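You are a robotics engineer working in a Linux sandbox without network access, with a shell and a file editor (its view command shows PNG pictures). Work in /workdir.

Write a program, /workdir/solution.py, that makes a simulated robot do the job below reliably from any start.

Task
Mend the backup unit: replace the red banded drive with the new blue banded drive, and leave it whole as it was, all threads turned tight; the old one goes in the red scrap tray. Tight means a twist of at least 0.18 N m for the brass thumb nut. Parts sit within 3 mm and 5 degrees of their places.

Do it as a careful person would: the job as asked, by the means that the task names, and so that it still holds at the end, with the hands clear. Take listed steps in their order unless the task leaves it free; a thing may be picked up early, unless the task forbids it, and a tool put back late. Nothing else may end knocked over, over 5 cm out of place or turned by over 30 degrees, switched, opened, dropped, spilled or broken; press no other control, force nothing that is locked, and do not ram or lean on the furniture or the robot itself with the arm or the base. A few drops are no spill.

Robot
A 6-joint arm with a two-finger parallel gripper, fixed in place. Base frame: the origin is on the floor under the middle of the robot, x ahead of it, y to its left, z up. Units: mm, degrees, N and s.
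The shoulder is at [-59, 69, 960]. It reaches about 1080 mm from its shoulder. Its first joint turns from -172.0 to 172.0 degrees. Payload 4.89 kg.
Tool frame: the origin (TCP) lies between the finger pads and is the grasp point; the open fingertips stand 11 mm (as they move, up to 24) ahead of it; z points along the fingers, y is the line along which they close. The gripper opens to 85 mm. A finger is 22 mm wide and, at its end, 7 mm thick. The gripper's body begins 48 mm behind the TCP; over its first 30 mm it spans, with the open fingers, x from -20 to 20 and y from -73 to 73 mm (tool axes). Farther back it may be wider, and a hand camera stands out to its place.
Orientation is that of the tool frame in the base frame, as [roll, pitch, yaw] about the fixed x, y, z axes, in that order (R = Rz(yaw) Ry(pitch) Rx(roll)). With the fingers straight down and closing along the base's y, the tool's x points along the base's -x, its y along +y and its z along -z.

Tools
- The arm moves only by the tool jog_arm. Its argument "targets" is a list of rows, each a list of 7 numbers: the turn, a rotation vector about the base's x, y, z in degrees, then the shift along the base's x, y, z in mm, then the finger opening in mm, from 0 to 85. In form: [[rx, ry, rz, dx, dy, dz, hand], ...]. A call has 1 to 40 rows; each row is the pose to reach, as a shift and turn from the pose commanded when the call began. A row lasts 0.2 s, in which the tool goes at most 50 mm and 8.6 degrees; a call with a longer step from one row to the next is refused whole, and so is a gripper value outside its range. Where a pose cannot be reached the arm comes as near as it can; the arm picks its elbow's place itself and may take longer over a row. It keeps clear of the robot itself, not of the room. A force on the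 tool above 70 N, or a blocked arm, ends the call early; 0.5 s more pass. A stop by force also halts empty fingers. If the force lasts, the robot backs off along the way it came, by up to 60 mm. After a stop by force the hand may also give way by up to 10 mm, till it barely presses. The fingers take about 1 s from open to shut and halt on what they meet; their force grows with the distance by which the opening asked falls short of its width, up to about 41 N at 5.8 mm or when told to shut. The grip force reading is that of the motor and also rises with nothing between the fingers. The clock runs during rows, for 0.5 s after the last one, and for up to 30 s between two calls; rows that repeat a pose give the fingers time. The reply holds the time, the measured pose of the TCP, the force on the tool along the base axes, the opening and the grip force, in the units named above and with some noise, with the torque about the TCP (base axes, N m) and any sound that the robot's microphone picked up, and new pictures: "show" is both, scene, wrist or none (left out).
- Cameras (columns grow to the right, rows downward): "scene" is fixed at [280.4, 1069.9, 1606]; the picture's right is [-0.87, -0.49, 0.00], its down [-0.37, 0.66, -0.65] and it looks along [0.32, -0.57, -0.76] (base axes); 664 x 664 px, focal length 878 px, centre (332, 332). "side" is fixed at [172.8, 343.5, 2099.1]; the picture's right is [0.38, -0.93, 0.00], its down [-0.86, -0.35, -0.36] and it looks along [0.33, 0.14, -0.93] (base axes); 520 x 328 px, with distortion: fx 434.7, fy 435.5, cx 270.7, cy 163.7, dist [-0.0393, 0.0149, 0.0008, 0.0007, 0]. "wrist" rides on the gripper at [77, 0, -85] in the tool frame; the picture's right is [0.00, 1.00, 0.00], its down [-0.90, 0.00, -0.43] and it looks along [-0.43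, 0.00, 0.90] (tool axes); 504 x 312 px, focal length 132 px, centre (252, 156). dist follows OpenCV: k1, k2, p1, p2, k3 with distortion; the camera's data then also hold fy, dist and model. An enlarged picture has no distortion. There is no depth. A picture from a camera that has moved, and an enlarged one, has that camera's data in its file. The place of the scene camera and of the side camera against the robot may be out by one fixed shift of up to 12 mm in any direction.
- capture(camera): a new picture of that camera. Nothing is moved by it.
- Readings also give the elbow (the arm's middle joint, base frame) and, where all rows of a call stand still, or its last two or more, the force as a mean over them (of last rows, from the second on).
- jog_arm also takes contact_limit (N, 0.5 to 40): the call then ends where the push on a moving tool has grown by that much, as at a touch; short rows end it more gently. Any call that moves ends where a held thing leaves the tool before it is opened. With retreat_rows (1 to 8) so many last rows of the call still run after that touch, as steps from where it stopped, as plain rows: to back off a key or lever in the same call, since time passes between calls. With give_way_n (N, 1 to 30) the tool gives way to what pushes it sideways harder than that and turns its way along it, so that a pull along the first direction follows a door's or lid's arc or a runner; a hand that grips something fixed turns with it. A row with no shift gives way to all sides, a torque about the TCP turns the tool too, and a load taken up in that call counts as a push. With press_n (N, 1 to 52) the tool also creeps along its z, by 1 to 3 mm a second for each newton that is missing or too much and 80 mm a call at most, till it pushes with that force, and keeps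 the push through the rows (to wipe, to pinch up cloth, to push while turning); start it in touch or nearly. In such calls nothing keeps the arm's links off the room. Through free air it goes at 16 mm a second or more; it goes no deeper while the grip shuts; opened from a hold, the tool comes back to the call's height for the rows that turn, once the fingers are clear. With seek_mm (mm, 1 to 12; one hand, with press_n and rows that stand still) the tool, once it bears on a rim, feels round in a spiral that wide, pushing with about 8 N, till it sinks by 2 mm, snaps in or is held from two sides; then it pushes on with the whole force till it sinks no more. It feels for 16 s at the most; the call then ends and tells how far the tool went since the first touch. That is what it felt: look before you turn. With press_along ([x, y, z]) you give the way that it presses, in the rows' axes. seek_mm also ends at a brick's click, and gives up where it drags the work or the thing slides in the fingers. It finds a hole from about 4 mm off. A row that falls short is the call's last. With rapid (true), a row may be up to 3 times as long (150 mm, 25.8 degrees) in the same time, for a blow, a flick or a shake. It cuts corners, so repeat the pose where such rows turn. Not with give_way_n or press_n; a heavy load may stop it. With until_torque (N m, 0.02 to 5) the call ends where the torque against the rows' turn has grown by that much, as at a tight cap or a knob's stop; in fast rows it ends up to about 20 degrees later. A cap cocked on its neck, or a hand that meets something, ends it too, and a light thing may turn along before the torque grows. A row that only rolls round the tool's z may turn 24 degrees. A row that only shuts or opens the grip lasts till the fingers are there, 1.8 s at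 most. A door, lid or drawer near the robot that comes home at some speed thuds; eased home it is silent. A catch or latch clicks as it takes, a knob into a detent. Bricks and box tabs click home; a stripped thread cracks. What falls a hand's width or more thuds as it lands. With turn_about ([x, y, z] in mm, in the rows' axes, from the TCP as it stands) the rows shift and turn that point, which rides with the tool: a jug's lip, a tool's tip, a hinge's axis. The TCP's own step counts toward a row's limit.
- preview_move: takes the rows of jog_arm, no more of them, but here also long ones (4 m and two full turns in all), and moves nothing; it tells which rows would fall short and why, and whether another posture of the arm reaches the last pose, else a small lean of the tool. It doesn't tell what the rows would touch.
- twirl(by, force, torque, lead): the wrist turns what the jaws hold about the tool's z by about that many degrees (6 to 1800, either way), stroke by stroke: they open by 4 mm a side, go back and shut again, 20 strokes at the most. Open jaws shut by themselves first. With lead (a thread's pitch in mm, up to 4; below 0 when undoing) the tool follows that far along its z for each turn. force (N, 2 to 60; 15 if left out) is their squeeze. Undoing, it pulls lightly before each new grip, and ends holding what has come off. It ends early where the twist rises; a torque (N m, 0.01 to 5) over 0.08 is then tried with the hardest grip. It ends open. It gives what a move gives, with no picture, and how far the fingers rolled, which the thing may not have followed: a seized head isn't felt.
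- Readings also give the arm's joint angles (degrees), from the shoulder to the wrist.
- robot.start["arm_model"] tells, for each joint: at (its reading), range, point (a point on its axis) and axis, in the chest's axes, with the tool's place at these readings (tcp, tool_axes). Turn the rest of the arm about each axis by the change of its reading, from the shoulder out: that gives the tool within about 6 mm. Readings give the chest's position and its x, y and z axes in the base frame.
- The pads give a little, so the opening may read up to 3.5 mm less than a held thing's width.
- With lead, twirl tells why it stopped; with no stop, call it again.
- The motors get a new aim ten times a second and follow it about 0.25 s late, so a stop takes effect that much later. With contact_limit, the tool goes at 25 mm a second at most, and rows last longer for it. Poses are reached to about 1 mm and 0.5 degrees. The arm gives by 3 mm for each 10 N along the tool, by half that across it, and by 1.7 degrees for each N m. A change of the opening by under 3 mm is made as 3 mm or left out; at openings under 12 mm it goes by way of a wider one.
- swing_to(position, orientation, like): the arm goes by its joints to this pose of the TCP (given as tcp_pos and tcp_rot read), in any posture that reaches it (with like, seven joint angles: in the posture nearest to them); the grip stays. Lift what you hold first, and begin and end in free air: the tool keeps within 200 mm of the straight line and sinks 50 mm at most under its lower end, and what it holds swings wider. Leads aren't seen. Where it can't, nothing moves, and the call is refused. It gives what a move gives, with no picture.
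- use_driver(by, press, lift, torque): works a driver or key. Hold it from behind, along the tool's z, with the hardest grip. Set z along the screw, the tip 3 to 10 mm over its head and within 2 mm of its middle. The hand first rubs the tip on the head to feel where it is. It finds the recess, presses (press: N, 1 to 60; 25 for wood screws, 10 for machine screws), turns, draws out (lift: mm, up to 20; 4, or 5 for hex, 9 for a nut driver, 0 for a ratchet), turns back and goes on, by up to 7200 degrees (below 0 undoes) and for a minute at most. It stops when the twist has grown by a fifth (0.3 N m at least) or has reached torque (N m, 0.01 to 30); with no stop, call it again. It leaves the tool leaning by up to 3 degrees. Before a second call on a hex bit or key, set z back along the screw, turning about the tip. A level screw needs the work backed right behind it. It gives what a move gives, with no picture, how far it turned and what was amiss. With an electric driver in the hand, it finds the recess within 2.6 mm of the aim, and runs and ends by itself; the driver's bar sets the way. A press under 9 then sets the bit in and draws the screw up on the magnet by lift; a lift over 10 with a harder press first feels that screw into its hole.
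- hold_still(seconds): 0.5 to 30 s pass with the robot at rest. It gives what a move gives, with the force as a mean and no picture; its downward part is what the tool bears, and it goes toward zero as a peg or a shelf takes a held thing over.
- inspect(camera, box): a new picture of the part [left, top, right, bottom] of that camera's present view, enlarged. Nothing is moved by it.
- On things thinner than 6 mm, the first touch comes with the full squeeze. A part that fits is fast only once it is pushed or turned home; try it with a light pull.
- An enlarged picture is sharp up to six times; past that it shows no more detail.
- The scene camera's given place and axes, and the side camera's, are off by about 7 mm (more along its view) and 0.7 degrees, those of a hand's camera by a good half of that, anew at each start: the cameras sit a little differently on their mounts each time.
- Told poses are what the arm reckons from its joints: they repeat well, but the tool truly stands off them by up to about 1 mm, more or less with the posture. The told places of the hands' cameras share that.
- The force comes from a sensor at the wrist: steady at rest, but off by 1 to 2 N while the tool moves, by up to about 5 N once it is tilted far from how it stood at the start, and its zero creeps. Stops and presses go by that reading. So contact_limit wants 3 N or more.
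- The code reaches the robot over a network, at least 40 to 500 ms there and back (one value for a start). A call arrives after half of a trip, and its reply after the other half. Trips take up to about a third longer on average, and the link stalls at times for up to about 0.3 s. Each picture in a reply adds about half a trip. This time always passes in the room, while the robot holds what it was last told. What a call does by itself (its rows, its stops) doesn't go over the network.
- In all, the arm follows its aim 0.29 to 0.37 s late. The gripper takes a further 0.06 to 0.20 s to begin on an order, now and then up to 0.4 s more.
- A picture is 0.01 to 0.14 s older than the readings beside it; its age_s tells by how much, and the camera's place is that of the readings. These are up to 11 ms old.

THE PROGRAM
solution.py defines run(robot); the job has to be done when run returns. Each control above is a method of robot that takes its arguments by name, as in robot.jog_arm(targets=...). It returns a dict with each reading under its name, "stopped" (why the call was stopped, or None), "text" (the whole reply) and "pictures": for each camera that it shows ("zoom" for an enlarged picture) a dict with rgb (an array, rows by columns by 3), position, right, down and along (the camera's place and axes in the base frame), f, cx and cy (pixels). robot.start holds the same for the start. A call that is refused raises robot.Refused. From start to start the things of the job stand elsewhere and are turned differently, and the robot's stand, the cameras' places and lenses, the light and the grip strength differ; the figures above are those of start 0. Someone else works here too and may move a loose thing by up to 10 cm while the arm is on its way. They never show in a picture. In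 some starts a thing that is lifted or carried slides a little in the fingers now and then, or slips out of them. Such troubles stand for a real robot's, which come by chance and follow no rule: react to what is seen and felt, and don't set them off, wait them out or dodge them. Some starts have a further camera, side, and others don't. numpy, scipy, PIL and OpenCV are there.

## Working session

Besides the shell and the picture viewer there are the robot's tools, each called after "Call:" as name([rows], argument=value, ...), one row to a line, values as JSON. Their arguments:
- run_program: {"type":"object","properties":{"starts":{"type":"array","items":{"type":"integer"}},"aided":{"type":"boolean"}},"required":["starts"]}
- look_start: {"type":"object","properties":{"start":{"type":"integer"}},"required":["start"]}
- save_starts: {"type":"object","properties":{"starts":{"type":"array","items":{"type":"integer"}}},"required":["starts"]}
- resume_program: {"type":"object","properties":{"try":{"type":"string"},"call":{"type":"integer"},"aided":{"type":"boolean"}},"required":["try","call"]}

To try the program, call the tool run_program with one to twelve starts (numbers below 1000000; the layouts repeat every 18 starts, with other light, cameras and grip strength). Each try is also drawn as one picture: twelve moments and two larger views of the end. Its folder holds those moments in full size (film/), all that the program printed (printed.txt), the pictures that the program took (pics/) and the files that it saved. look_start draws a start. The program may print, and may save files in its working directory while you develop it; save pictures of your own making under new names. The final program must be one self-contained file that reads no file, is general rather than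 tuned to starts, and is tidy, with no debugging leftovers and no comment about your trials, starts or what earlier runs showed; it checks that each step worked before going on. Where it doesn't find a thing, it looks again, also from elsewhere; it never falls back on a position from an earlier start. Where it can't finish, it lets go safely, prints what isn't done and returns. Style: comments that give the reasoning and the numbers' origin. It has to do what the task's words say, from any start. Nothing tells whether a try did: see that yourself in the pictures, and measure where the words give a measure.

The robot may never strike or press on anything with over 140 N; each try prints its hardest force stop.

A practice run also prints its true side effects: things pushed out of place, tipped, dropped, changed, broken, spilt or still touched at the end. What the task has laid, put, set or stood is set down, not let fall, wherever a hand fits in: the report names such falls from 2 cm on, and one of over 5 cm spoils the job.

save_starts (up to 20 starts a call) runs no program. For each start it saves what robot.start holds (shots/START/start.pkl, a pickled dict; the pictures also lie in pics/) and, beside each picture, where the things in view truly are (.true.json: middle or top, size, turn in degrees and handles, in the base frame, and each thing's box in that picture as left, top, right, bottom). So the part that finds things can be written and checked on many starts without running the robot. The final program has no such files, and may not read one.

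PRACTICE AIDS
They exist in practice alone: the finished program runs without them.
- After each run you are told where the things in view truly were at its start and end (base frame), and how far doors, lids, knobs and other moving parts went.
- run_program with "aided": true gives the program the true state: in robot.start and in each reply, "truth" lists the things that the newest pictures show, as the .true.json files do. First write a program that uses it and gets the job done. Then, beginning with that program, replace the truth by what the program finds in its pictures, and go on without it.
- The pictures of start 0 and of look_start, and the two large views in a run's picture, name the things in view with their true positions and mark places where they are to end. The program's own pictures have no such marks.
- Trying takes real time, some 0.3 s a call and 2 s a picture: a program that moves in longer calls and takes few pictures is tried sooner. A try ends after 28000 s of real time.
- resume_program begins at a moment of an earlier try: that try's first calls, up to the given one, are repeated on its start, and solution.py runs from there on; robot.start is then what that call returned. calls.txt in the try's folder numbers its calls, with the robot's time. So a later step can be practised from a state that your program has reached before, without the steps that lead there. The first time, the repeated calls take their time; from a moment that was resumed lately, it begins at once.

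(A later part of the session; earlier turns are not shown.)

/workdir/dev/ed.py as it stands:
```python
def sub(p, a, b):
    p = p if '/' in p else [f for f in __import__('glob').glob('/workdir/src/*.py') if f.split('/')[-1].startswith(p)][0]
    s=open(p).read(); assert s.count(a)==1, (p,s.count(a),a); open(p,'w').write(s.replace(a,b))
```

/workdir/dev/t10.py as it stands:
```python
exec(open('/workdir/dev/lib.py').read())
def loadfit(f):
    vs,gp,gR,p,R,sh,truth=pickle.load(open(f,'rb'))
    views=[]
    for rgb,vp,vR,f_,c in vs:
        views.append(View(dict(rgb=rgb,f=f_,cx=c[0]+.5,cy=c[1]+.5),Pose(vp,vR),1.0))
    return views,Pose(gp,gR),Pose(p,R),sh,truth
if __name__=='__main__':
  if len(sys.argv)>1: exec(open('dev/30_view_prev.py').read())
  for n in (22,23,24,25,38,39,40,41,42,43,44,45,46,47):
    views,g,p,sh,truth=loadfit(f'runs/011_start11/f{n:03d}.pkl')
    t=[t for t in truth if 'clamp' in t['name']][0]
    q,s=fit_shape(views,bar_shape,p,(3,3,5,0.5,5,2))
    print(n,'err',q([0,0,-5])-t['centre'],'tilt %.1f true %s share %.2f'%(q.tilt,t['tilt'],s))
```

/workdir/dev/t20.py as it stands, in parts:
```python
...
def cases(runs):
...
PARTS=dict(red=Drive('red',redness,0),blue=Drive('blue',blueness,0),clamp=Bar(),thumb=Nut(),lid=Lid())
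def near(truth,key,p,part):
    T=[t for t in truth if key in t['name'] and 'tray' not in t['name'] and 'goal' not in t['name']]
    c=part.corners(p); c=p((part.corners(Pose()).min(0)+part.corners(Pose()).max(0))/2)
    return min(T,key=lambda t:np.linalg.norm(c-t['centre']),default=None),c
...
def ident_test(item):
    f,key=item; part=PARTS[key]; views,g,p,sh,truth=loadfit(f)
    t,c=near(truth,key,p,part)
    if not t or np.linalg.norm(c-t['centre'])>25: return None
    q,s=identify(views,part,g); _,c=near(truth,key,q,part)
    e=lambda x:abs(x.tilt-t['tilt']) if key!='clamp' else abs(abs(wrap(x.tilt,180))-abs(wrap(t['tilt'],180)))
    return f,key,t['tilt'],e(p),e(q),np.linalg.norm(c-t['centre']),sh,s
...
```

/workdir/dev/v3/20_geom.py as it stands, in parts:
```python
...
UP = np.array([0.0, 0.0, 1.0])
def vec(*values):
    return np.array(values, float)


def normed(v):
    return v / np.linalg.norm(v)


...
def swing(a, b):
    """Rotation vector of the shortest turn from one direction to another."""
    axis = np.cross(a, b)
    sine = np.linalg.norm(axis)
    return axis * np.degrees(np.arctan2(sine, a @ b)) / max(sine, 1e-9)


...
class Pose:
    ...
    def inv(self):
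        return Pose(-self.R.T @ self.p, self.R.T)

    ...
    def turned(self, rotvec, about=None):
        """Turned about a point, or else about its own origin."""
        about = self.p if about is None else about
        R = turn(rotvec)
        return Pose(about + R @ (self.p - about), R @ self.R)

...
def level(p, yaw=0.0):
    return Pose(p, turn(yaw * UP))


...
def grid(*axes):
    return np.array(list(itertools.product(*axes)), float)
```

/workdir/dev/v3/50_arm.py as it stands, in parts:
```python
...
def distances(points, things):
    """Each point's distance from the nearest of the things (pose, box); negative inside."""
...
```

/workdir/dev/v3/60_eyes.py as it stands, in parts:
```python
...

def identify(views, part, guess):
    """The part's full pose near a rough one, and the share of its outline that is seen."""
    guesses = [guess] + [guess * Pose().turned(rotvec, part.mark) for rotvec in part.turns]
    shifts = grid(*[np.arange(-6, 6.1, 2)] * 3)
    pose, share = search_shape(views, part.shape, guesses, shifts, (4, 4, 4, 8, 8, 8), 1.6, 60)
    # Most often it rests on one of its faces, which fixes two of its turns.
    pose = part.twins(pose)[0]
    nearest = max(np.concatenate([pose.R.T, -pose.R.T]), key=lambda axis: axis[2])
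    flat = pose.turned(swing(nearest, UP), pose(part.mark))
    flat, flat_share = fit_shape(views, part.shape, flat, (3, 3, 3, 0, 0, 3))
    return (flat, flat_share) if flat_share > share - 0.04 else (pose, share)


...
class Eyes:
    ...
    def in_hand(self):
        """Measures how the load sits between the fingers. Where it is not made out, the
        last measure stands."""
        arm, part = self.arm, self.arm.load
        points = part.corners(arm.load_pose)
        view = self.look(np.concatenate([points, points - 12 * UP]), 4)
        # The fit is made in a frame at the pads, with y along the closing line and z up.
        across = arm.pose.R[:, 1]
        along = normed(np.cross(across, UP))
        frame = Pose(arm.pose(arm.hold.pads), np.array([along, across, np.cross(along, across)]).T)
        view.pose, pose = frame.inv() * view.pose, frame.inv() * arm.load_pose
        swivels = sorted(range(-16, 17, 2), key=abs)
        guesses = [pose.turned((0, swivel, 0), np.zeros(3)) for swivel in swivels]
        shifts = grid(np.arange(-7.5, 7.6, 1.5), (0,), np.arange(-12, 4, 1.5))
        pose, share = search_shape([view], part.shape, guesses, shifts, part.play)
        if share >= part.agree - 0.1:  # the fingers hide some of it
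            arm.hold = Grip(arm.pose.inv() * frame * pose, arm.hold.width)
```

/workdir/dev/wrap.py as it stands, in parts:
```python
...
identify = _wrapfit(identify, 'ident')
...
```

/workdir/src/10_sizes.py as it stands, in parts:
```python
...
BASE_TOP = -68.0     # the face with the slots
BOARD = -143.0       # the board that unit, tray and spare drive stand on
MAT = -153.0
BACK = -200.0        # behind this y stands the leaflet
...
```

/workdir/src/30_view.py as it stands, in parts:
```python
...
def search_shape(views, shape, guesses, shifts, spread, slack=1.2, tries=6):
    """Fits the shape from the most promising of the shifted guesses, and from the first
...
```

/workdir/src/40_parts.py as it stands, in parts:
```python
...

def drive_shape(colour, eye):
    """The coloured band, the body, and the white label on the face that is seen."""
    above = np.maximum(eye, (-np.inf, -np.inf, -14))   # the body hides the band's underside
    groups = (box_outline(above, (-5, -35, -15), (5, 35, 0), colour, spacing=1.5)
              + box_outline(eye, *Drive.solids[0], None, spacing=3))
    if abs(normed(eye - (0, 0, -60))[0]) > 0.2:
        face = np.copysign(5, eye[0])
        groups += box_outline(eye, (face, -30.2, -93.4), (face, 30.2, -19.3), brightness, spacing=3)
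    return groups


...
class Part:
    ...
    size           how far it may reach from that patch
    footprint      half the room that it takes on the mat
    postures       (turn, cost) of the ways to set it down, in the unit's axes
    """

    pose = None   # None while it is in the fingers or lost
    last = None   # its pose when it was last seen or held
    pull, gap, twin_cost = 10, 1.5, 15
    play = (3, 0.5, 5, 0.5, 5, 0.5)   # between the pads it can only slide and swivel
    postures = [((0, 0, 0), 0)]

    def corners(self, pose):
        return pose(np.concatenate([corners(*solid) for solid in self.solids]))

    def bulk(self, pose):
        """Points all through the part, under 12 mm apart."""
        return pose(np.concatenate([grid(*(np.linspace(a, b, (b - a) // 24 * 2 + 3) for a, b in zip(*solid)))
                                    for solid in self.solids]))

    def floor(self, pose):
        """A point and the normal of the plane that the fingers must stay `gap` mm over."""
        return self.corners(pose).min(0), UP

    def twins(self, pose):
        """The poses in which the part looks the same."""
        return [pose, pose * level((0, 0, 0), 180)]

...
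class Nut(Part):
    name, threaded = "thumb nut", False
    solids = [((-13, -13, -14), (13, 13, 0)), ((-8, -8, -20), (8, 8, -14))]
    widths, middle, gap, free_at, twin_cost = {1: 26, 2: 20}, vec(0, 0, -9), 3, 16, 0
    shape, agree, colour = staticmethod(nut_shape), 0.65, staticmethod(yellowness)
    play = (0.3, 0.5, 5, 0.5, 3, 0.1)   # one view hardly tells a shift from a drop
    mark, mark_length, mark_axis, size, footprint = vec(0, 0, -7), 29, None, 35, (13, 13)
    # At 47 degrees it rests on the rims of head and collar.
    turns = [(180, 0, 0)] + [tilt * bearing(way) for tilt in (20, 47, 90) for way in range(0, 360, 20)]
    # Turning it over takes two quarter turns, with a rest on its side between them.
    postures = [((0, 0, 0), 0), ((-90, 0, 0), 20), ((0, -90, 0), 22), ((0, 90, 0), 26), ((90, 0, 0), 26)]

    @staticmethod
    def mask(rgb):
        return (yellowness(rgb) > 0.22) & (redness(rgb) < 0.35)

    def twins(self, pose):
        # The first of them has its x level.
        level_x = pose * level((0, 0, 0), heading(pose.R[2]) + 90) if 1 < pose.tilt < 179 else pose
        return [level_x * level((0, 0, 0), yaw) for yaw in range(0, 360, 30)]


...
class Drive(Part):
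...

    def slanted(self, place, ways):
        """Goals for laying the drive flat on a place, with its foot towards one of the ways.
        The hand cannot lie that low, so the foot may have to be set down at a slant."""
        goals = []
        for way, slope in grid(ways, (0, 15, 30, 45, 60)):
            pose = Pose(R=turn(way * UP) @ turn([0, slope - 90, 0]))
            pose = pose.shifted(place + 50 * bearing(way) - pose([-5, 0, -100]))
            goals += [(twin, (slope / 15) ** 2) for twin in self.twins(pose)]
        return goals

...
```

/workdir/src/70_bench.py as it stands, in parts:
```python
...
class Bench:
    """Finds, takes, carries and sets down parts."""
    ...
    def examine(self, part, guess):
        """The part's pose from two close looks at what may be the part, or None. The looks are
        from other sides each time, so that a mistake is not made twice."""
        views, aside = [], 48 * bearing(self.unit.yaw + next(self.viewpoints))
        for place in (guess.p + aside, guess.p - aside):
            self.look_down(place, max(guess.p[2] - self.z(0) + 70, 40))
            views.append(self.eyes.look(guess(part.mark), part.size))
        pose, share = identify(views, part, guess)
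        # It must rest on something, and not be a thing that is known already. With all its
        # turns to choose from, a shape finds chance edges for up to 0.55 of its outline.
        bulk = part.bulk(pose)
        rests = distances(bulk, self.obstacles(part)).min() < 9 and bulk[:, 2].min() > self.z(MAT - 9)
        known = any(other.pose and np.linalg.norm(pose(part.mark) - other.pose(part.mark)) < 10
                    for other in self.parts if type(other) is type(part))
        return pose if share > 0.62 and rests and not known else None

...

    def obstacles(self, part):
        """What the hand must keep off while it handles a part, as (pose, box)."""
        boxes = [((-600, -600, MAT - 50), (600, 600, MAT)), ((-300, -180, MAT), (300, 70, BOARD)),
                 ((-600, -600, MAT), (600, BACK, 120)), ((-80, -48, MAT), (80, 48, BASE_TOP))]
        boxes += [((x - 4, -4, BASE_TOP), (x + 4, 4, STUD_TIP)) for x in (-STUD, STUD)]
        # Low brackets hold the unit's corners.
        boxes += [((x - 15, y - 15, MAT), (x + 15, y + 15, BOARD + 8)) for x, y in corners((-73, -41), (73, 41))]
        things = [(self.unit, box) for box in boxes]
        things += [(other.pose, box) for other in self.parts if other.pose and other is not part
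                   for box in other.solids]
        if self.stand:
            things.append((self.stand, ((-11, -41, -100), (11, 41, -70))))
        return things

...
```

View /tmp/a.png

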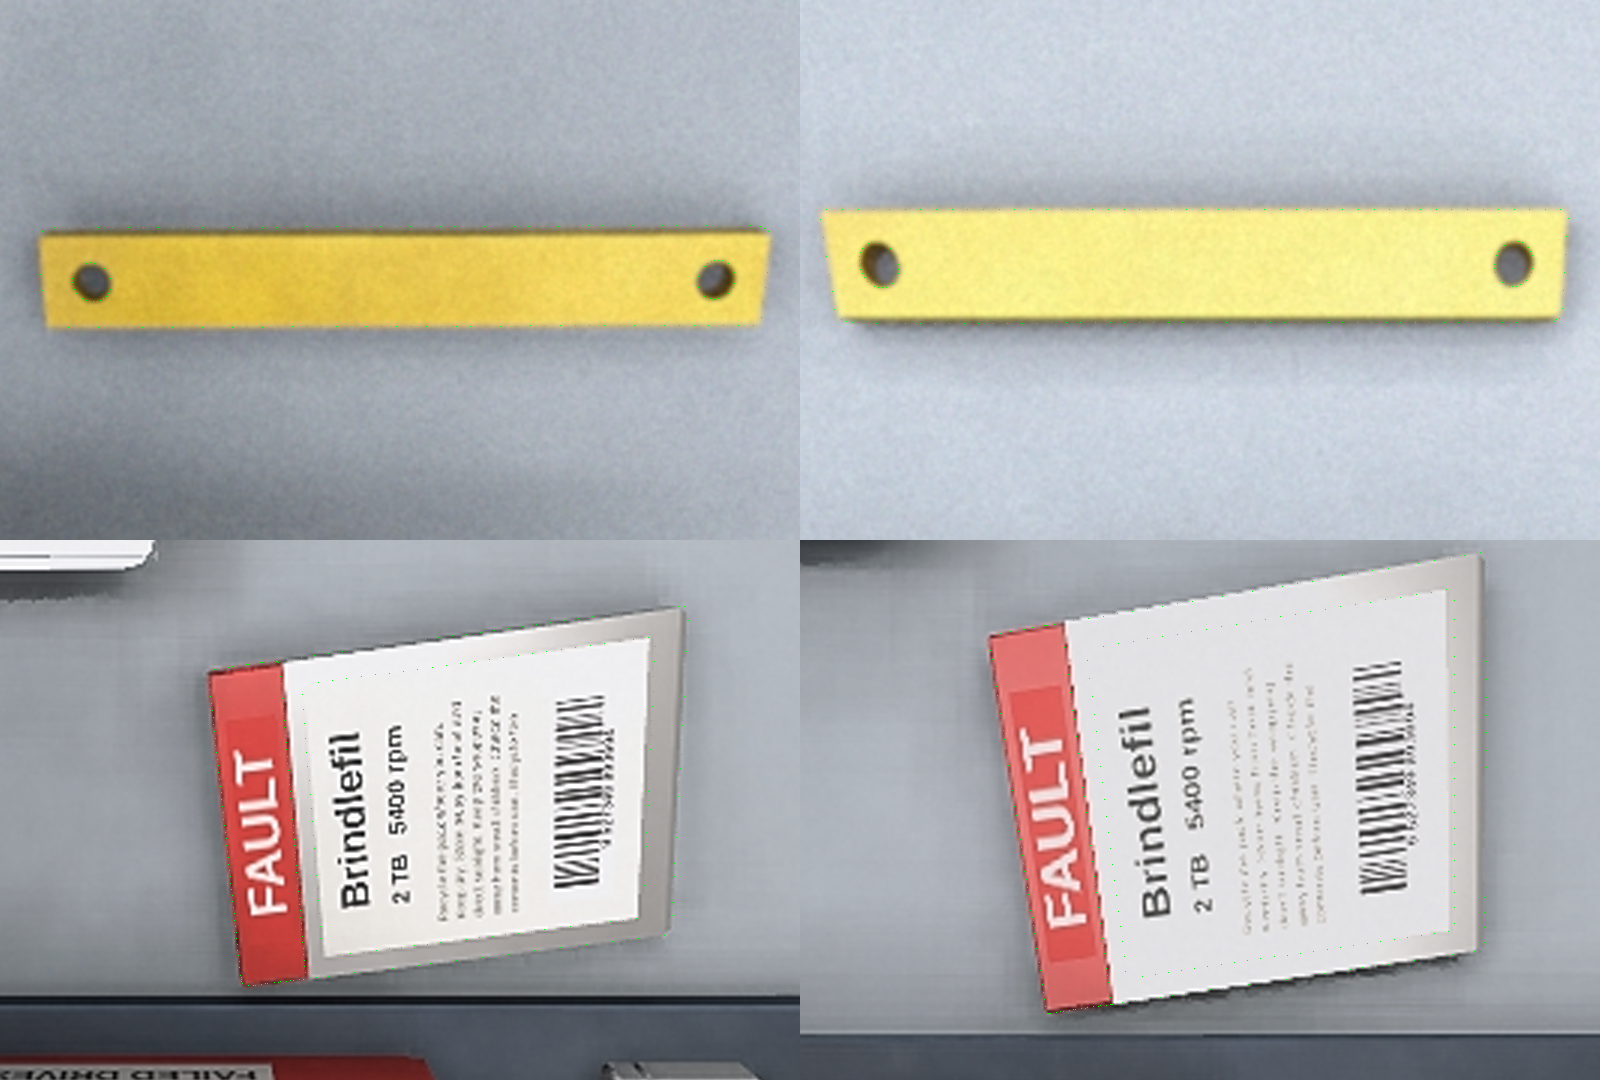

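```bash
cd /workdir && cat dev/mis.sh dev/sum.sh; cat dev/wrap.py; dev/mis.sh 023 16 "fit44 " 25 40 170
```

```text
#!/bin/bash
# mis.sh run start pattern before after
grep -vE '^(> twist|   < twist)' /workdir/runs/$1_start$2/log.txt | grep -B$4 -A$5 -E "$3" | sed 's/ rv\[[^]]*\]//g; s/  */ /g' | cut -c1-${6:-190}
#!/bin/bash
for f in /workdir/runs/$1_start*/log.txt; do echo "== $(basename $(dirname $f))"; grep -E "^DROP|^!!|^> drag|Error" $f | sed 's/  */ /g; s/!! Mishap /! /; s/ out of the fingers//; s/ banded drive//' | grep -v "slipped" | uniq -c | sed 's/^ *1 //; s/^ *//' | tr '\n' ';' | cut -c1-${2:-900}; echo; done


# ======== development logging (not part of the final file)
import traceback, pickle, time as _time
_LOG = open('log.txt', 'w')
def log(*a): print(*a, file=_LOG, flush=True)
np.set_printoptions(precision=1, suppress=True, linewidth=200)
_S = dict(n=0, job=None, truth={}, fit=0, calls=0)
def _ps(p):
    if p is None: return 'None'
    return '%s rv%s' % (p.p, turn_vector(p.R))
def _rel(p):
    j = _S['job']
    if p is None: return 'None'
    return '%s yaw %.1f tilt %.1f' % (p.p, p.yaw, p.tilt)
def _draw(view, shape, pose, name):
    img = np.clip(view.rgb, 0, 255).astype(np.uint8)[:, :, ::-1].copy()
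    for g in shape(pose.inv()(view.pose.p)):
        for u in view.project(pose(g[0])):
            if 0 <= u[0] < img.shape[1] - 1 and 0 <= u[1] < img.shape[0] - 1: img[int(round(u[1])), int(round(u[0]))] = (0, 255, 0)
    cv2.imwrite(name, img, [cv2.IMWRITE_JPEG_QUALITY, 90])
_note = Arm.note
def note(self, reply):
    try: return _note(self, reply)
    finally:
        if not _S.get('rest') or reply.get('heard'):
            log('  #%d t%.1f' % (_S['calls'], reply['t']), self.pose.p, reply['tcp_rot'], 'F', self.force, 'Mz %.2f' % self.torque[2], 'w', self.width, (reply['stopped'] or '')[:40], reply.get('heard') or '')
        _S['calls'] += 1
Arm.note = note
_rest = Arm.rest
def rest(self):
    _S['rest'] = 1
    try: _rest(self)
    finally: _S['rest'] = 0
Arm.rest = rest
class _Proxy:
    def __init__(s, r): s._r = r
    def __getattr__(s, n):
        a = getattr(s._r, n)
        if n not in ('inspect', 'capture'): return a
        def f(**k):
            reply = a(**k); _S['calls'] += 1
            _S['truth'] = [t for t in reply.get('truth', []) if 'centre' in t]
            return reply
        return f
def _truth(key):
    return ' | '.join('%s y%s t%s' % (t['centre'], t['yaw'], t['tilt']) for t in _S['truth'] if key.split()[0] in t['name'] and 'goal' not in t['name'])
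def _wrapfit(fn, tag):
    def f(views, shape, guess, *a, **k):
        t0 = _time.process_time(); _S['depth'] = _S.get('depth', 0) + 1
        pose, share = fn(views, shape, guess, *a, **k)
        _S['depth'] -= 1
        if _S['depth']: return pose, share
        _S['fit'] += 1
        part = shape if isinstance(shape, Part) else None
        sh = part.shape if part else shape
        g = guess[0] if isinstance(guess, list) else guess
        log('    %s%d share %.2f moved %s rv%s -> %s  (%.1fs)' % (tag, _S['fit'], share, pose.p - g.p, turn_vector(pose.R @ g.R.T), _rel(pose), _time.process_time() - t0))
        for i, v in enumerate(views): _draw(v, sh, pose, 'f%03d_%d.jpg' % (_S['fit'], i))
        pickle.dump(([(v.rgb.clip(0, 255).astype(np.uint8), v.pose.p, v.pose.R, v.f, v.centre) for v in views], g.p, g.R, pose.p, pose.R, share, _S['truth']), open('f%03d.pkl' % _S['fit'], 'wb'))
        return pose, share
    return f
search_shape = _wrapfit(search_shape, 'fit')
identify = _wrapfit(identify, 'ident')
def _wrapm(cls, name, after=None):
    fn = getattr(cls, name)
    def f(self, *a, **k):
        part = next((x for x in a if isinstance(x, Part)), None) or _S['job'].arm.load
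        if name not in ('in_hand', 'confirm', 'choose'): log('>', name, part.name if part else '', [round(float(x), 1) for x in a if isinstance(x, (int, float))])
        try: r = fn(self, *a, **k)
        except (Mishap, Unfinished) as e:
            if not getattr(e, 'logged', 0): log('!!', type(e).__name__, e); e.logged = 1
            raise
        if after: log('   <', name, after(self, part, r))
        return r
    setattr(cls, name, f)
def _ln(t): return '%d@%d' % (round((180 - t.tilt) * np.sign(t.R[2, 0] + 1e-6)), round(heading(t.R[:, 0])))
_wrapm(Eyes, 'in_hand', lambda s, p, r: 'held %s at %s TRUE %s' % (_ps(s.arm.hold.held), _rel(s.arm.load_pose), _truth(p.name)))
_wrapm(Eyes, 'confirm', lambda s, p, r: '%s TRUE %s' % (_rel(r), _truth(p.name)))
_wrapm(Eyes, 'calibrate', lambda s, p, r: '%s miss %.2f mount %s' % (_rel(r[0]), r[1], _ps(s.told.inv() * s.mount)))
_wrapm(Job, 'choose', lambda s, p, r: r and 'w%d goal %s tool %s' % (r[0].width, _rel(r[1]), _ln(r[0].tool(r[1]))))
_wrapm(Job, 'examine', lambda s, p, r: '%s TRUE %s' % (_rel(r), _truth(p.name)))
for _n in 'touch_down work_in nut_height drive_in_tray press_home'.split(): _wrapm(Job, _n, lambda s, p, r: round(float(r), 2))
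for _n in 'survey take drag search lift bring release seat park remove remove_nut find_old_drive scrap_old_drive fit_new_drive refit refit_nut tighten clear_hand'.split(): _wrapm(Job, _n)
for _n in 'undo run_down'.split(): _wrapm(Wrench, _n)
_attempt = Job.attempt
def __attempt(self, *a):
    try: return _attempt(self, *a)
    except Unfinished: raise
    except Exception:
        log(traceback.format_exc()); raise
Job.attempt = __attempt
_init = Job.__init__
def __init(self, robot):
    _S['job'] = self; _init(self, robot)
Job.__init__ = __init
_run = run
def run(robot):
    try: (DEV_RUN or _run)(_Proxy(robot))
    except Exception:
        log(traceback.format_exc()); print(traceback.format_exc()[-120:])
    log('END')
 fit40 share 0.96 moved [-0.8 0.1 0. ] -> [614.7 398.2 759.5] yaw 89.9 tilt 90.0 (0.1s)
 < drive_in_tray 1.0
> fit_new_drive []
> take blue banded drive []
> search blue banded drive []
 #290 t576.7 [ 586.7 690.1 1003.8] [179.8, 0.0, 179.7] F [ 0.3 -0.6 0.5] Mz 0.01 w 78.0 
 #293 t579.2 [ 522. 735. 1003.4] [179.9, 0.0, 179.8] F [ 0. -0.5 0. ] Mz 0.01 w 78.0 
> examine blue banded drive []
 #296 t581.9 [578.3 723.8 933.4] [179.9, 0.0, -179.8] F [-0.2 -0.3 0. ] Mz 0.01 w 78.0 
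 #299 t584.0 [609.2 699.7 933.4] [-179.8, -0.4, 179.7] F [-0.4 0.1 -0.4] Mz 0.01 w 78.0 
 ident41 share 0.79 moved [ 0.4 -0.4 -1. ] -> [615.7 825.3 848.3] yaw 92.2 tilt 5.4 (7.5s)
 < examine [615.7 825.3 848.3] yaw 92.2 tilt 5.4 TRUE [615.0, 686.0, 810.0] y-90.0 t0 | [615.0, 824.0, 800.0] y-90.0 t0
 < choose w70 goal [614.9 654.1 875.5] yaw 89.9 tilt 0.0 tool 34@90
 #302 t596.0 [615.3 816.4 935.3] [-176.3, -29.6, 90.2] F [ 1.2 3.1 -2.2] Mz 0.16 w 85.2 
 #303 t597.3 [617.8 819.6 875.8] [-176.0, -30.1, 90.2] F [ 0.9 2.7 -1.8] Mz 0.15 w 85.2 
 fit42 share 0.70 moved [-0.7 -0.8 0.7] -> [615. 824.5 849. ] yaw 90.0 tilt 4.5 (0.2s)
 < confirm [615. 824.5 849. ] yaw 90.0 tilt 4.5 TRUE [615.0, 824.0, 800.0] y-90.0 t0
 #306 t599.9 [615.2 818.6 861.3] [-179.0, -30.1, 89.3] F [ 1.3 2.9 -1.9] Mz 0.15 w 85.2 
 fit43 share 0.69 moved [-0.4 -0. -0.1] -> [614.6 824.5 848.9] yaw 90.0 tilt 4.7 (0.1s)
 < confirm [614.6 824.5 848.9] yaw 90.0 tilt 4.7 TRUE [615.0, 824.0, 800.0] y-90.0 t0
 #309 t602.2 [614.1 818.9 858.4] [177.8, -29.9, 91.0] F [ 1.2 2.9 -1.9] Mz 0.13 w 85.2 
 #310 t603.9 [615.3 819.4 836.3] [177.8, -29.8, 91.5] F [ 1.5 2.7 -1.7] Mz 0.15 w 85.2 
 #311 t606.0 [615.1 819.3 835.5] [178.2, -29.6, 91.3] F [ 1. 2.7 -1.4] Mz 0.13 w 70.5 
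> lift blue banded drive []
 #312 t608.3 [615.9 818.7 871.8] [178.3, -29.6, 91.3] F [ 1. 3.2 -3. ] Mz 0.11 w 70.5 
 fit44 share 0.78 moved [-0.2 -0.1 0.3] -> [-1.3 -0.1 20.1] yaw 179.7 tilt 2.9 (0.3s)
 < in_hand held [11. -0.1 -8.4] at [615.4 824.3 884.6] yaw 90.1 tilt 3.3 TRUE [616.0, 824.0, 836.0] y-90.0 t0
> seat blue banded drive [32.0]
> bring blue banded drive [937.5]
 < choose w70 goal [614.9 654.1 865.5] yaw 89.9 tilt 0.0 tool 33@90
 #315 t616.8 [614.4 649.1 927.5] [179.9, -32.9, 90.1] F [ 1. 3.7 -3.1] Mz 0.14 w 70.5 
 #316 t617.7 [615.3 649.8 923.8] [-179.8, -32.2, 89.9] F [ 1.4 2.9 -2.4] Mz 0.16 w 70.5 
 fit45 share 0.67 moved [0.1 0. 0.4] -> [-0.2 -0. 20.5] yaw 179.8 tilt 6.9 (0.3s)
 < in_hand held [11.1 -0. -8.8] at [615.3 654.5 937.5] yaw 89.9 tilt 6.9 TRUE [615.0, 686.0, 810.0] y-90.0 t0 | [614.0, 656.0, 889.0] y-90.0 t3 | [615.0, 622.0, 810.0] y-
 #319 t620.2 [614.5 650.8 914. ] [-180.0, -39.2, 90.1] F [ 1.4 3.3 -3.3] Mz 0.19 w 70.5 
 #320 t621.2 [615.3 651.5 914.9] [179.9, -39.2, 90.1] F [ 1.8 3.5 -3.7] Mz 0.23 w 70.5 
 #321 t622.3 [614.7 649.9 913.2] [-180.0, -39.2, 90.6] F [ 2.2 3.5 -3.4] Mz 0.25 w 70.5 
> touch_down blue banded drive []
 #322 t623.8 [614.6 650. 908.9] [179.8, -39.2, 90.7] F [ 1.8 3.6 -1.7] Mz 0.23 w 70.5 stopped in row 5: the force on the tool 
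 #323 t625.0 [614.4 649.8 908.8] [179.6, -39.3, 90.8] F [ 1.4 3.7 -1.6] Mz 0.23 w 70.5 stopped in row 3: the force on the tool 
 fit46 share 0.71 moved [-0.1 0. -0.1] -> [ 2.1 -0. 20.3] yaw 180.0 tilt 1.7 (0.5s)
 < in_hand held [11.2 -0. -8.7] at [614.3 653.1 922.6] yaw 90.5 tilt 1.7 TRUE [615.0, 686.0, 810.0] y-90.0 t0 | [614.0, 661.0, 875.0] y-90.0 t10 | [615.0, 622.0, 810.0] y
 < touch_down 57.13
> work_in blue banded drive []
 #326 t627.4 [615. 650.1 908.7] [179.5, -39.4, 90.9] F [0.2 2.7 0.9] Mz 0.21 w 70.5 
 #327 t628.5 [615.4 650.2 908.8] [179.5, -39.5, 91.3] F [1.3 2.7 1.1] Mz 0.21 w 70.5 
 #328 t629.4 [614.6 650.6 908.6] [179.2, -39.6, 90.2] F [2.3 3.8 0. ] Mz 0.21 w 70.5 
 #329 t630.2 [614.6 650.1 908.5] [179.0, -39.6, 91.3] F [3.1 3.8 1. ] Mz 0.20 w 70.5 
 #330 t631.1 [614.6 650.1 908.5] [179.0, -39.6, 91.3] F [3.1 3.5 1.2] Mz 0.20 w 70.5 
 #331 t632.0 [614.8 650. 908.6] [179.3, -39.9, 90.3] F [1. 5.6 1.2] Mz 0.28 w 70.5 
 #332 t632.8 [615.3 649.5 908.7] [179.5, -39.8, 91.3] F [1.1 4. 1.9] Mz 0.21 w 70.5 
 #333 t633.7 [615.2 650.1 908.8] [179.7, -39.7, 90.3] F [0.5 3.5 1.7] Mz 0.20 w 70.5 
 #334 t634.5 [615. 650.5 908.8] [179.5, -39.5, 90.3] F [1. 2.3 1.6] Mz 0.15 w 70.5 
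 #335 t635.4 [614.8 650.4 908.7] [179.2, -39.4, 91.3] F [3.2 2.8 1.1] Mz 0.13 w 70.5 
 #336 t636.3 [614.1 650.3 908.3] [179.1, -39.8, 90.4] F [2.7 4.8 0.9] Mz 0.23 w 70.5 
 #337 t637.1 [614.3 649.6 908.5] [179.1, -40.0, 91.0] F [2.4 4.8 0.6] Mz 0.23 w 70.5 
 #338 t638.0 [615.1 649.7 908.6] [179.7, -39.6, 91.3] F [0.6 5.4 1.5] Mz 0.27 w 70.5 
 #339 t638.9 [615.4 650.1 908.5] [179.6, -39.8, 89.8] F [-0.4 3.3 1.4] Mz 0.18 w 70.5 
 #340 t639.8 [616. 650.3 908.8] [179.5, -39.4, 91.2] F [1.2 1.8 1.3] Mz 0.15 w 70.5 
 #341 t640.6 [615.1 650.9 908.2] [179.0, -39.5, 91.1] F [2.3 3.3 1.1] Mz 0.14 w 70.5 
 #342 t641.5 [613.7 650.5 908.6] [179.3, -39.7, 90.3] F [ 2.3 4.1 -0.6] Mz 0.18 w 70.5 
 #343 t642.4 [613.8 649.4 908.3] [179.3, -39.8, 91.5] F [2.7 5.2 1.2] Mz 0.25 w 70.5 
 #344 t643.2 [613.8 649.1 908.3] [179.6, -40.1, 90.4] F [0.7 5.3 1.6] Mz 0.26 w 70.5 
 #345 t644.1 [615. 649.5 908.5] [179.9, -39.7, 90.4] F [-1. 4. 2.6] Mz 0.25 w 70.5 
 #346 t645.3 [615.7 649.6 908.7] [179.6, -39.6, 91.5] F [0.1 2.5 1.9] Mz 0.22 w 70.5 
 #347 t646.1 [615.3 650.8 908.5] [179.4, -39.5, 90.0] F [0.7 1.5 1.6] Mz 0.15 w 70.5 
```

```bash
cd /workdir && cat > dev/t23.py <<'E'
exec(open('/workdir/dev/t20.py').read().rsplit('if __name__',1)[0])
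SH=grid(np.arange(-7.5,7.6,1.5),(0,),np.arange(-12,4,1.5))
def one(item):
    f,key=item; part=PARTS[key]; views,g,p,sh,truth=loadfit(f)
    T=[t for t in truth if key in t['name'] and 'tray' not in t['name'] and 'goal' not in t['name']]
    if not T or key=='thumb' and len(T)<2: return None
    t=max(T,key=lambda t:t['centre'][2]); out=[]
    if key=='thumb': return None
    if t['tilt']==0 and g.tilt<12: g=g.turned(swing(g.R[:,2],UP)*(0,1,0),np.zeros(3))
    for off in (0,-5,5):
        pose=g.turned((0,off,0),np.zeros(3))
        guesses=[pose.turned((0,s,0),np.zeros(3)) for s in sorted(range(-16,17,2),key=abs)]
        q,s=search_shape(views,part.shape,guesses,SH,part.play)
        k,ks=search_shape(views,part.shape,[pose],SH,vec(*part.play)*(1,1,1,1,0,1))
        out.append((abs(q.tilt-t['tilt']),s,abs(k.tilt-t['tilt']),ks))
    return f,key,t['tilt'],abs(normed(g.inv()(views[0].pose.p)-(0,0,-60))[0]),np.array(out)
if __name__=='__main__':
    from multiprocessing import Pool
    H,I=cases(sys.argv[1].split(','))
    with Pool(2) as P: R=[r for r in P.map(one,[h for h in H if h[1] in sys.argv[2].split(',')]) if r]
    pickle.dump(R,open('/tmp/R.pkl','wb'))
    for key in sys.argv[2].split(','):
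        A=np.array([r[4] for r in R if r[1]==key])
        for m in (-1,0.02,0.04,0.06,0.1):
            E=np.where(A[...,1]>A[...,3]+m,A[...,0],A[...,2]); print(key,len(A),m,E.mean(0),(E>2).sum(0))
    for r in R:
        if r[4][0,[0,2]].max()>2: print(r[0][5:],r[1],r[2],'%.2f'%r[3],r[4][0])
E
time python3 dev/t23.py 016,017,018,019,020,022,023 blue,red
```

```text
blue 43 -1 [0.95 2.46 0.86] [3 7 2]
blue 43 0.02 [0.95 2.49 0.86] [3 8 2]
blue 43 0.04 [1.14 2.49 0.86] [4 8 2]
blue 43 0.06 [1.14 2.5  0.86] [4 8 2]
blue 43 0.1 [1.13 2.6  0.86] [ 4 11  2]
red 33 -1 [0.88 0.92 0.85] [0 1 0]
red 33 0.02 [0.85 0.92 0.85] [0 1 0]
red 33 0.04 [0.82 0.92 0.85] [0 1 0]
red 33 0.06 [0.74 0.92 0.85] [0 1 0]
red 33 0.1 [0.48 1.05 0.87] [0 2 0]
019_start9/f038.pkl blue 0 0.24 [6.95 0.64 0.18 0.51]
020_start21/f044.pkl blue 3 0.50 [0.5  0.9  2.72 0.75]
020_start34/f044.pkl red 26 0.43 [0.87 0.85 3.96 0.58]
023_start11/f046.pkl blue 2 0.55 [0.15 0.83 2.73 0.6 ]
023_start11/f047.pkl blue 6 0.56 [0.87 0.82 5.53 0.66]
023_start11/f048.pkl blue 7 0.57 [0.01 0.83 6.68 0.62]
023_start11/f049.pkl blue 6 0.57 [0.88 0.85 4.67 0.59]
023_start11/f050.pkl blue 7 0.56 [0.18 0.89 5.78 0.68]
023_start11/f051.pkl blue 4 0.54 [0.76 0.85 3.39 0.64]
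023_start11/f052.pkl blue 4 0.54 [0.76 0.86 2.34 0.6 ]
023_start11/f053.pkl blue 7 0.55 [0.18 0.86 5.6  0.56]
023_start11/f054.pkl blue 36 0.57 [0.66 0.84 9.34 0.41]
023_start14/f040.pkl red 86 0.63 [0.6  0.84 3.9  0.44]
023_start16/f045.pkl blue 3 0.08 [5.58 0.67 2.78 0.45]
023_start16/f046.pkl blue 10 0.01 [7.97 0.7  9.9  0.68]
023_start16/f047.pkl blue 10 0.03 [0.13 0.72 8.17 0.7 ]
real	0m45.780s
user	1m29.479s
sys	0m0.203s
```

```bash
cd /workdir && cat > /tmp/e.py <<'E'
exec(open('/workdir/dev/ed.py').read())
sub('40','''def drive_shape(colour, eye):''','''def faces_eye(eye):
    """True if a drive's broad face is seen at more than 17 degrees."""
    return abs(normed(eye - (0, 0, -60))[0]) > 0.3


def drive_shape(colour, eye):''')
sub('40','''    if abs(normed(eye - (0, 0, -60))[0]) > 0.2:
''','''    if faces_eye(eye):
''')
sub('40','''    play = (3, 0.5, 5, 0.5, 5, 0.5)   # between the pads it can only slide and swivel
    postures = [((0, 0, 0), 0)]
''','''    postures = [((0, 0, 0), 0)]

    def play(self, eye):
        """How far it may be seen to have moved between the pads, where it can only slide and swivel."""
        return 3, 0.5, 5, 0.5, 5, 0.5
''')
sub('40','''    play = (0.3, 0.5, 5, 0.5, 3, 0.1)   # one view hardly tells a shift from a drop
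''','')
sub('40','''    def twins(self, pose):
        # The first of them''','''    def play(self, eye):
        return 0.3, 0.5, 5, 0.5, 3, 0.1   # one view hardly tells a shift from a drop

    def twins(self, pose):
        # The first of them''')
sub('40','''    def slanted(self, place, ways):''','''    def play(self, eye):
        return super().play(eye) if faces_eye(eye) else (1, 0.5, 5, 0.5, 0, 0.5)   # edge on, no swivel shows

    def slanted(self, place, ways):''')
sub('60','''        swivels = sorted(range(-16, 17, 2), key=abs)
''','''        play = part.play(pose.inv()(view.pose.p))
        swivels = sorted(range(-16, 17, 2), key=abs) if play[4] else [0]
''')
sub('60','guesses, shifts, part.play)','guesses, shifts, play)')
sub('60','''def identify(views, part, guess):''','''def identify(views, part, guess, floors):''')
sub('60','''    return (flat, flat_share) if flat_share > share - 0.04 else (pose, share)
''','''    # Seen from above, a tilt of a few degrees is guesswork. There is none if the part then
    # lies within 3 mm of a floor with its middle, and nowhere deeper in one.
    underside = part.bulk(flat)
    underside = underside[underside[:, 2] < underside[:, 2].min() + 1]
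    gaps = distances(np.vstack([underside.mean(0), underside]), floors)
    if nearest[2] > np.cos(np.radians(12)) and gaps[0] < 3 and gaps.min() > -3:
        return flat, max(share, flat_share)
    return (flat, flat_share) if flat_share > share - 0.04 else (pose, share)
''')
sub('70','identify(views, part, guess)','identify(views, part, guess, self.floors())')
sub('70','''    def obstacles(self, part):
        """What the hand must keep off while it handles a part, as (pose, box)."""
        boxes = [((-600, -600, MAT - 50), (600, 600, MAT)), ((-300, -180, MAT), (300, 70, BOARD)),
                 ((-600, -600, MAT), (600, BACK, 120)), ((-80, -48, MAT), (80, 48, BASE_TOP))]
''','''    def floors(self):
        """Mat and board, as (pose, box)."""
        return [(self.unit, ((-600, -600, MAT - 50), (600, 600, MAT))),
                (self.unit, ((-300, -180, MAT - 50), (300, 70, BOARD)))]

    def obstacles(self, part):
        """What the hand must keep off while it handles a part."""
        boxes = [((-600, -600, MAT), (600, BACK, 120)), ((-80, -48, MAT), (80, 48, BASE_TOP))]
''')
sub('70','things = [(self.unit, box) for box in boxes]','things = self.floors() + [(self.unit, box) for box in boxes]')
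sub('/workdir/dev/t20.py',"    q,s=identify(views,part,g);","""    U=level(UNIT[int(f.split('start')[1].split('/')[0])%18]+(893,),90)
    q,s=identify(views,part,g,Bench.floors(type('J',(),dict(unit=U))));""")
sub('/workdir/dev/t20.py',"def near(","UNIT={n:(515,654) for n in range(18)}|{0:(615,604),3:(515,604),13:(515,604),4:(565,704),9:(565,654),11:(565,554),12:(515,704),14:(565,604),15:(615,654),16:(615,654)}\ndef near(")
sub('/workdir/dev/t20.py',"part.play)","part.play(pose.inv()(views[0].pose.p)))")
E
python3 /tmp/e.py; time python3 dev/t20.py ident 020,023 blue,red,clamp
```

```text
105 mean [1.64 0.23 1.5  0.9  0.88] >2deg [33  4] min share [0.64 0.64]
020_start18/f054.pkl clamp 180 [6.26 6.36 0.9  0.93 0.92]
020_start34/f047.pkl blue 0 [1.82 0.   3.09 0.87 0.79]
023_start1/f040.pkl red 89 [4.18 5.46 2.   0.86 0.71]
023_start12/f035.pkl red 0 [5.97 5.97 5.75 0.75 0.76]
023_start12/f046.pkl blue 0 [ 0.    0.   13.3   0.64  0.64]
023_start15/f048.pkl blue 0 [5.15 0.   1.44 0.68 0.67]
023_start16/f035.pkl red 0 [3.2  3.22 2.8  0.83 0.83]
023_start22/f050.pkl blue 0 [0.   0.   1.06 0.73 0.66]
real	5m36.948s
user	10m50.678s
sys	0m0.523s
```

```bash
cd /workdir && grep -vE '^(  #|> twist|   < twist)' runs/023_start12/log.txt | sed -n '/fit_new_drive/,$p' | sed 's/ rv\[[^]]*\]//g; s/  */ /g' | cut -c1-200 | head -70
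```

```text
> fit_new_drive []
> take blue banded drive []
> search blue banded drive []
> examine blue banded drive []
 ident41 share 0.78 moved [-0.1 -0.9 0.6] -> [515.8 875.1 848. ] yaw 91.9 tilt 5.1 (7.2s)
 < examine [515.8 875.1 848. ] yaw 91.9 tilt 5.1 TRUE [515.0, 736.0, 810.0] y-90.0 t0 | [515.0, 874.0, 800.0] y-90.0 t0
 < choose w70 goal [515. 703.6 865.2] yaw 90.0 tilt 0.0 tool 30@90
 fit42 share 0.72 moved [-1.1 -1.3 0.1] -> [514.7 873.8 848.1] yaw 90.5 tilt 3.3 (0.2s)
 < confirm [514.7 873.8 848.1] yaw 90.5 tilt 3.3 TRUE [515.0, 874.0, 800.0] y-90.0 t0
 fit43 share 0.80 moved [-0.1 -0.2 -0.5] -> [514.7 873.6 847.6] yaw 90.3 tilt 4.2 (0.2s)
 < confirm [514.7 873.6 847.6] yaw 90.3 tilt 4.2 TRUE [515.0, 874.0, 800.0] y-90.0 t0
> lift blue banded drive []
 fit44 share 0.72 moved [-0.5 0.1 0.3] -> [-0.6 0.1 20.4] yaw -179.7 tilt 2.1 (0.4s)
 < in_hand held [ 9.9 0.1 -9.4] at [515. 873.9 883.6] yaw 90.6 tilt 4.0 TRUE [517.0, 874.0, 836.0] y-90.0 t2
> seat blue banded drive [32.0]
> bring blue banded drive [937.2]
 < choose w70 goal [515. 703.6 865.2] yaw 90.0 tilt 0.0 tool 29@90
!! Mishap the blue banded drive slipped out of the fingers
> clear_hand []
> fit_new_drive []
> take blue banded drive []
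> search blue banded drive []
> examine blue banded drive []
 ident45 share 0.22 moved [ -7.2 4.5 -14.2] -> [543.5 651.9 799.9] yaw 33.7 tilt 68.1 (7.4s)
 < examine None TRUE [515.0, 736.0, 810.0] y-90.0 t0 | [392.0, 875.0, 775.0] y-88.0 t90 | [515.0, 672.0, 810.0] y-90.0 t0
> examine blue banded drive []
 ident46 share 0.64 moved [ 2.3 8.3 17.7] -> [528. 671.2 857.4] yaw 90.5 tilt 0.0 (5.9s)
 < examine [528. 671.2 857.4] yaw 90.5 tilt 0.0 TRUE [515.0, 736.0, 810.0] y-90.0 t0 | [392.0, 875.0, 775.0] y-88.0 t90 | [515.0, 672.0, 810.0] y-90.0 t0
 < choose None
 < choose None
> drag blue banded drive []
!! Mishap the open hand could not get at the blue banded drive
> clear_hand []
> fit_new_drive []
> take blue banded drive []
> search blue banded drive []
> examine blue banded drive []
 ident47 share 0.52 moved [ -7.7 12.5 -10.8] -> [520. 723.7 829.1] yaw 88.9 tilt 33.8 (4.9s)
 < examine None TRUE [515.0, 736.0, 810.0] y-90.0 t0 | [392.0, 875.0, 775.0] y-88.0 t90 | [515.0, 672.0, 810.0] y-90.0 t0
> examine blue banded drive []
 ident48 share 0.98 moved [ 4.2 -0.9 -10. ] -> [513.8 735.7 857.7] yaw 92.9 tilt 26.3 (4.9s)
 < examine None TRUE [515.0, 736.0, 810.0] y-90.0 t0 | [392.0, 875.0, 775.0] y-88.0 t90 | [515.0, 672.0, 810.0] y-90.0 t0
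> examine blue banded drive []
 ident49 share 0.46 moved [ 3. -5.6 -5.9] -> [498.3 688.7 935. ] yaw 90.9 tilt 13.5 (4.6s)
 < examine None TRUE [515.0, 736.0, 810.0] y-90.0 t0 | [392.0, 875.0, 775.0] y-88.0 t90 | [515.0, 672.0, 810.0] y-90.0 t0
> examine blue banded drive []
 ident50 share 0.66 moved [ 3.9 -4.7 10.1] -> [515.2 735.6 857.2] yaw 90.2 tilt 0.0 (4.9s)
 < examine None TRUE [515.0, 736.0, 810.0] y-90.0 t0 | [392.0, 875.0, 775.0] y-88.0 t90 | [515.0, 672.0, 810.0] y-90.0 t0
> examine blue banded drive []
 ident51 share 0.84 moved [-1.7 -1.4 13. ] -> [514.5 735.9 857.1] yaw 90.2 tilt 0.0 (4.9s)
 < examine None TRUE [515.0, 736.0, 810.0] y-90.0 t0 | [392.0, 875.0, 775.0] y-88.0 t90 | [515.0, 672.0, 810.0] y-90.0 t0
> examine blue banded drive []
 ident52 share 0.72 moved [-4.1 2.9 13.3] -> [514.9 671.7 857.8] yaw 90.6 tilt 1.2 (4.9s)
 < examine None TRUE [515.0, 736.0, 810.0] y-90.0 t0 | [392.0, 875.0, 775.0] y-88.0 t90 | [515.0, 672.0, 810.0] y-90.0 t0
> examine blue banded drive []
 ident53 share 0.52 moved [2.1 3.6 7.6] -> [506. 687. 915.2] yaw 89.4 tilt 21.2 (4.8s)
 < examine None TRUE [515.0, 736.0, 810.0] y-90.0 t0 | [392.0, 875.0, 775.0] y-88.0 t90 | [515.0, 672.0, 810.0] y-90.0 t0
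> examine blue banded drive []
 ident54 share 0.37 moved [ 9.4 8. -4.1] -> [512.5 671.8 921.8] yaw 90.1 tilt 0.0 (5.5s)
 < examine None TRUE [515.0, 736.0, 810.0] y-90.0 t0 | [392.0, 875.0, 775.0] y-88.0 t90 | [515.0, 672.0, 810.0] y-90.0 t0
> examine blue banded drive []
 ident55 share 0.64 moved [-10. 6. 6.2] -> [340.3 870.3 795.2] yaw 82.4 tilt 90.0 (5.0s)
 < examine None TRUE [392.0, 875.0, 775.0] y-88.0 t90
> examine blue banded drive []
 ident56 share 0.47 moved [-5. -2.1 2.6] -> [535.2 726.6 813.4] yaw 122.1 tilt 54.9 (5.2s)
 < examine None TRUE [515.0, 736.0, 810.0] y-90.0 t0 | [392.0, 875.0, 775.0] y-88.0 t90 | [515.0, 672.0, 810.0] y-90.0 t0
!! Unfinished the blue banded drive is not to be found
> clear_hand [120.0]
END
```

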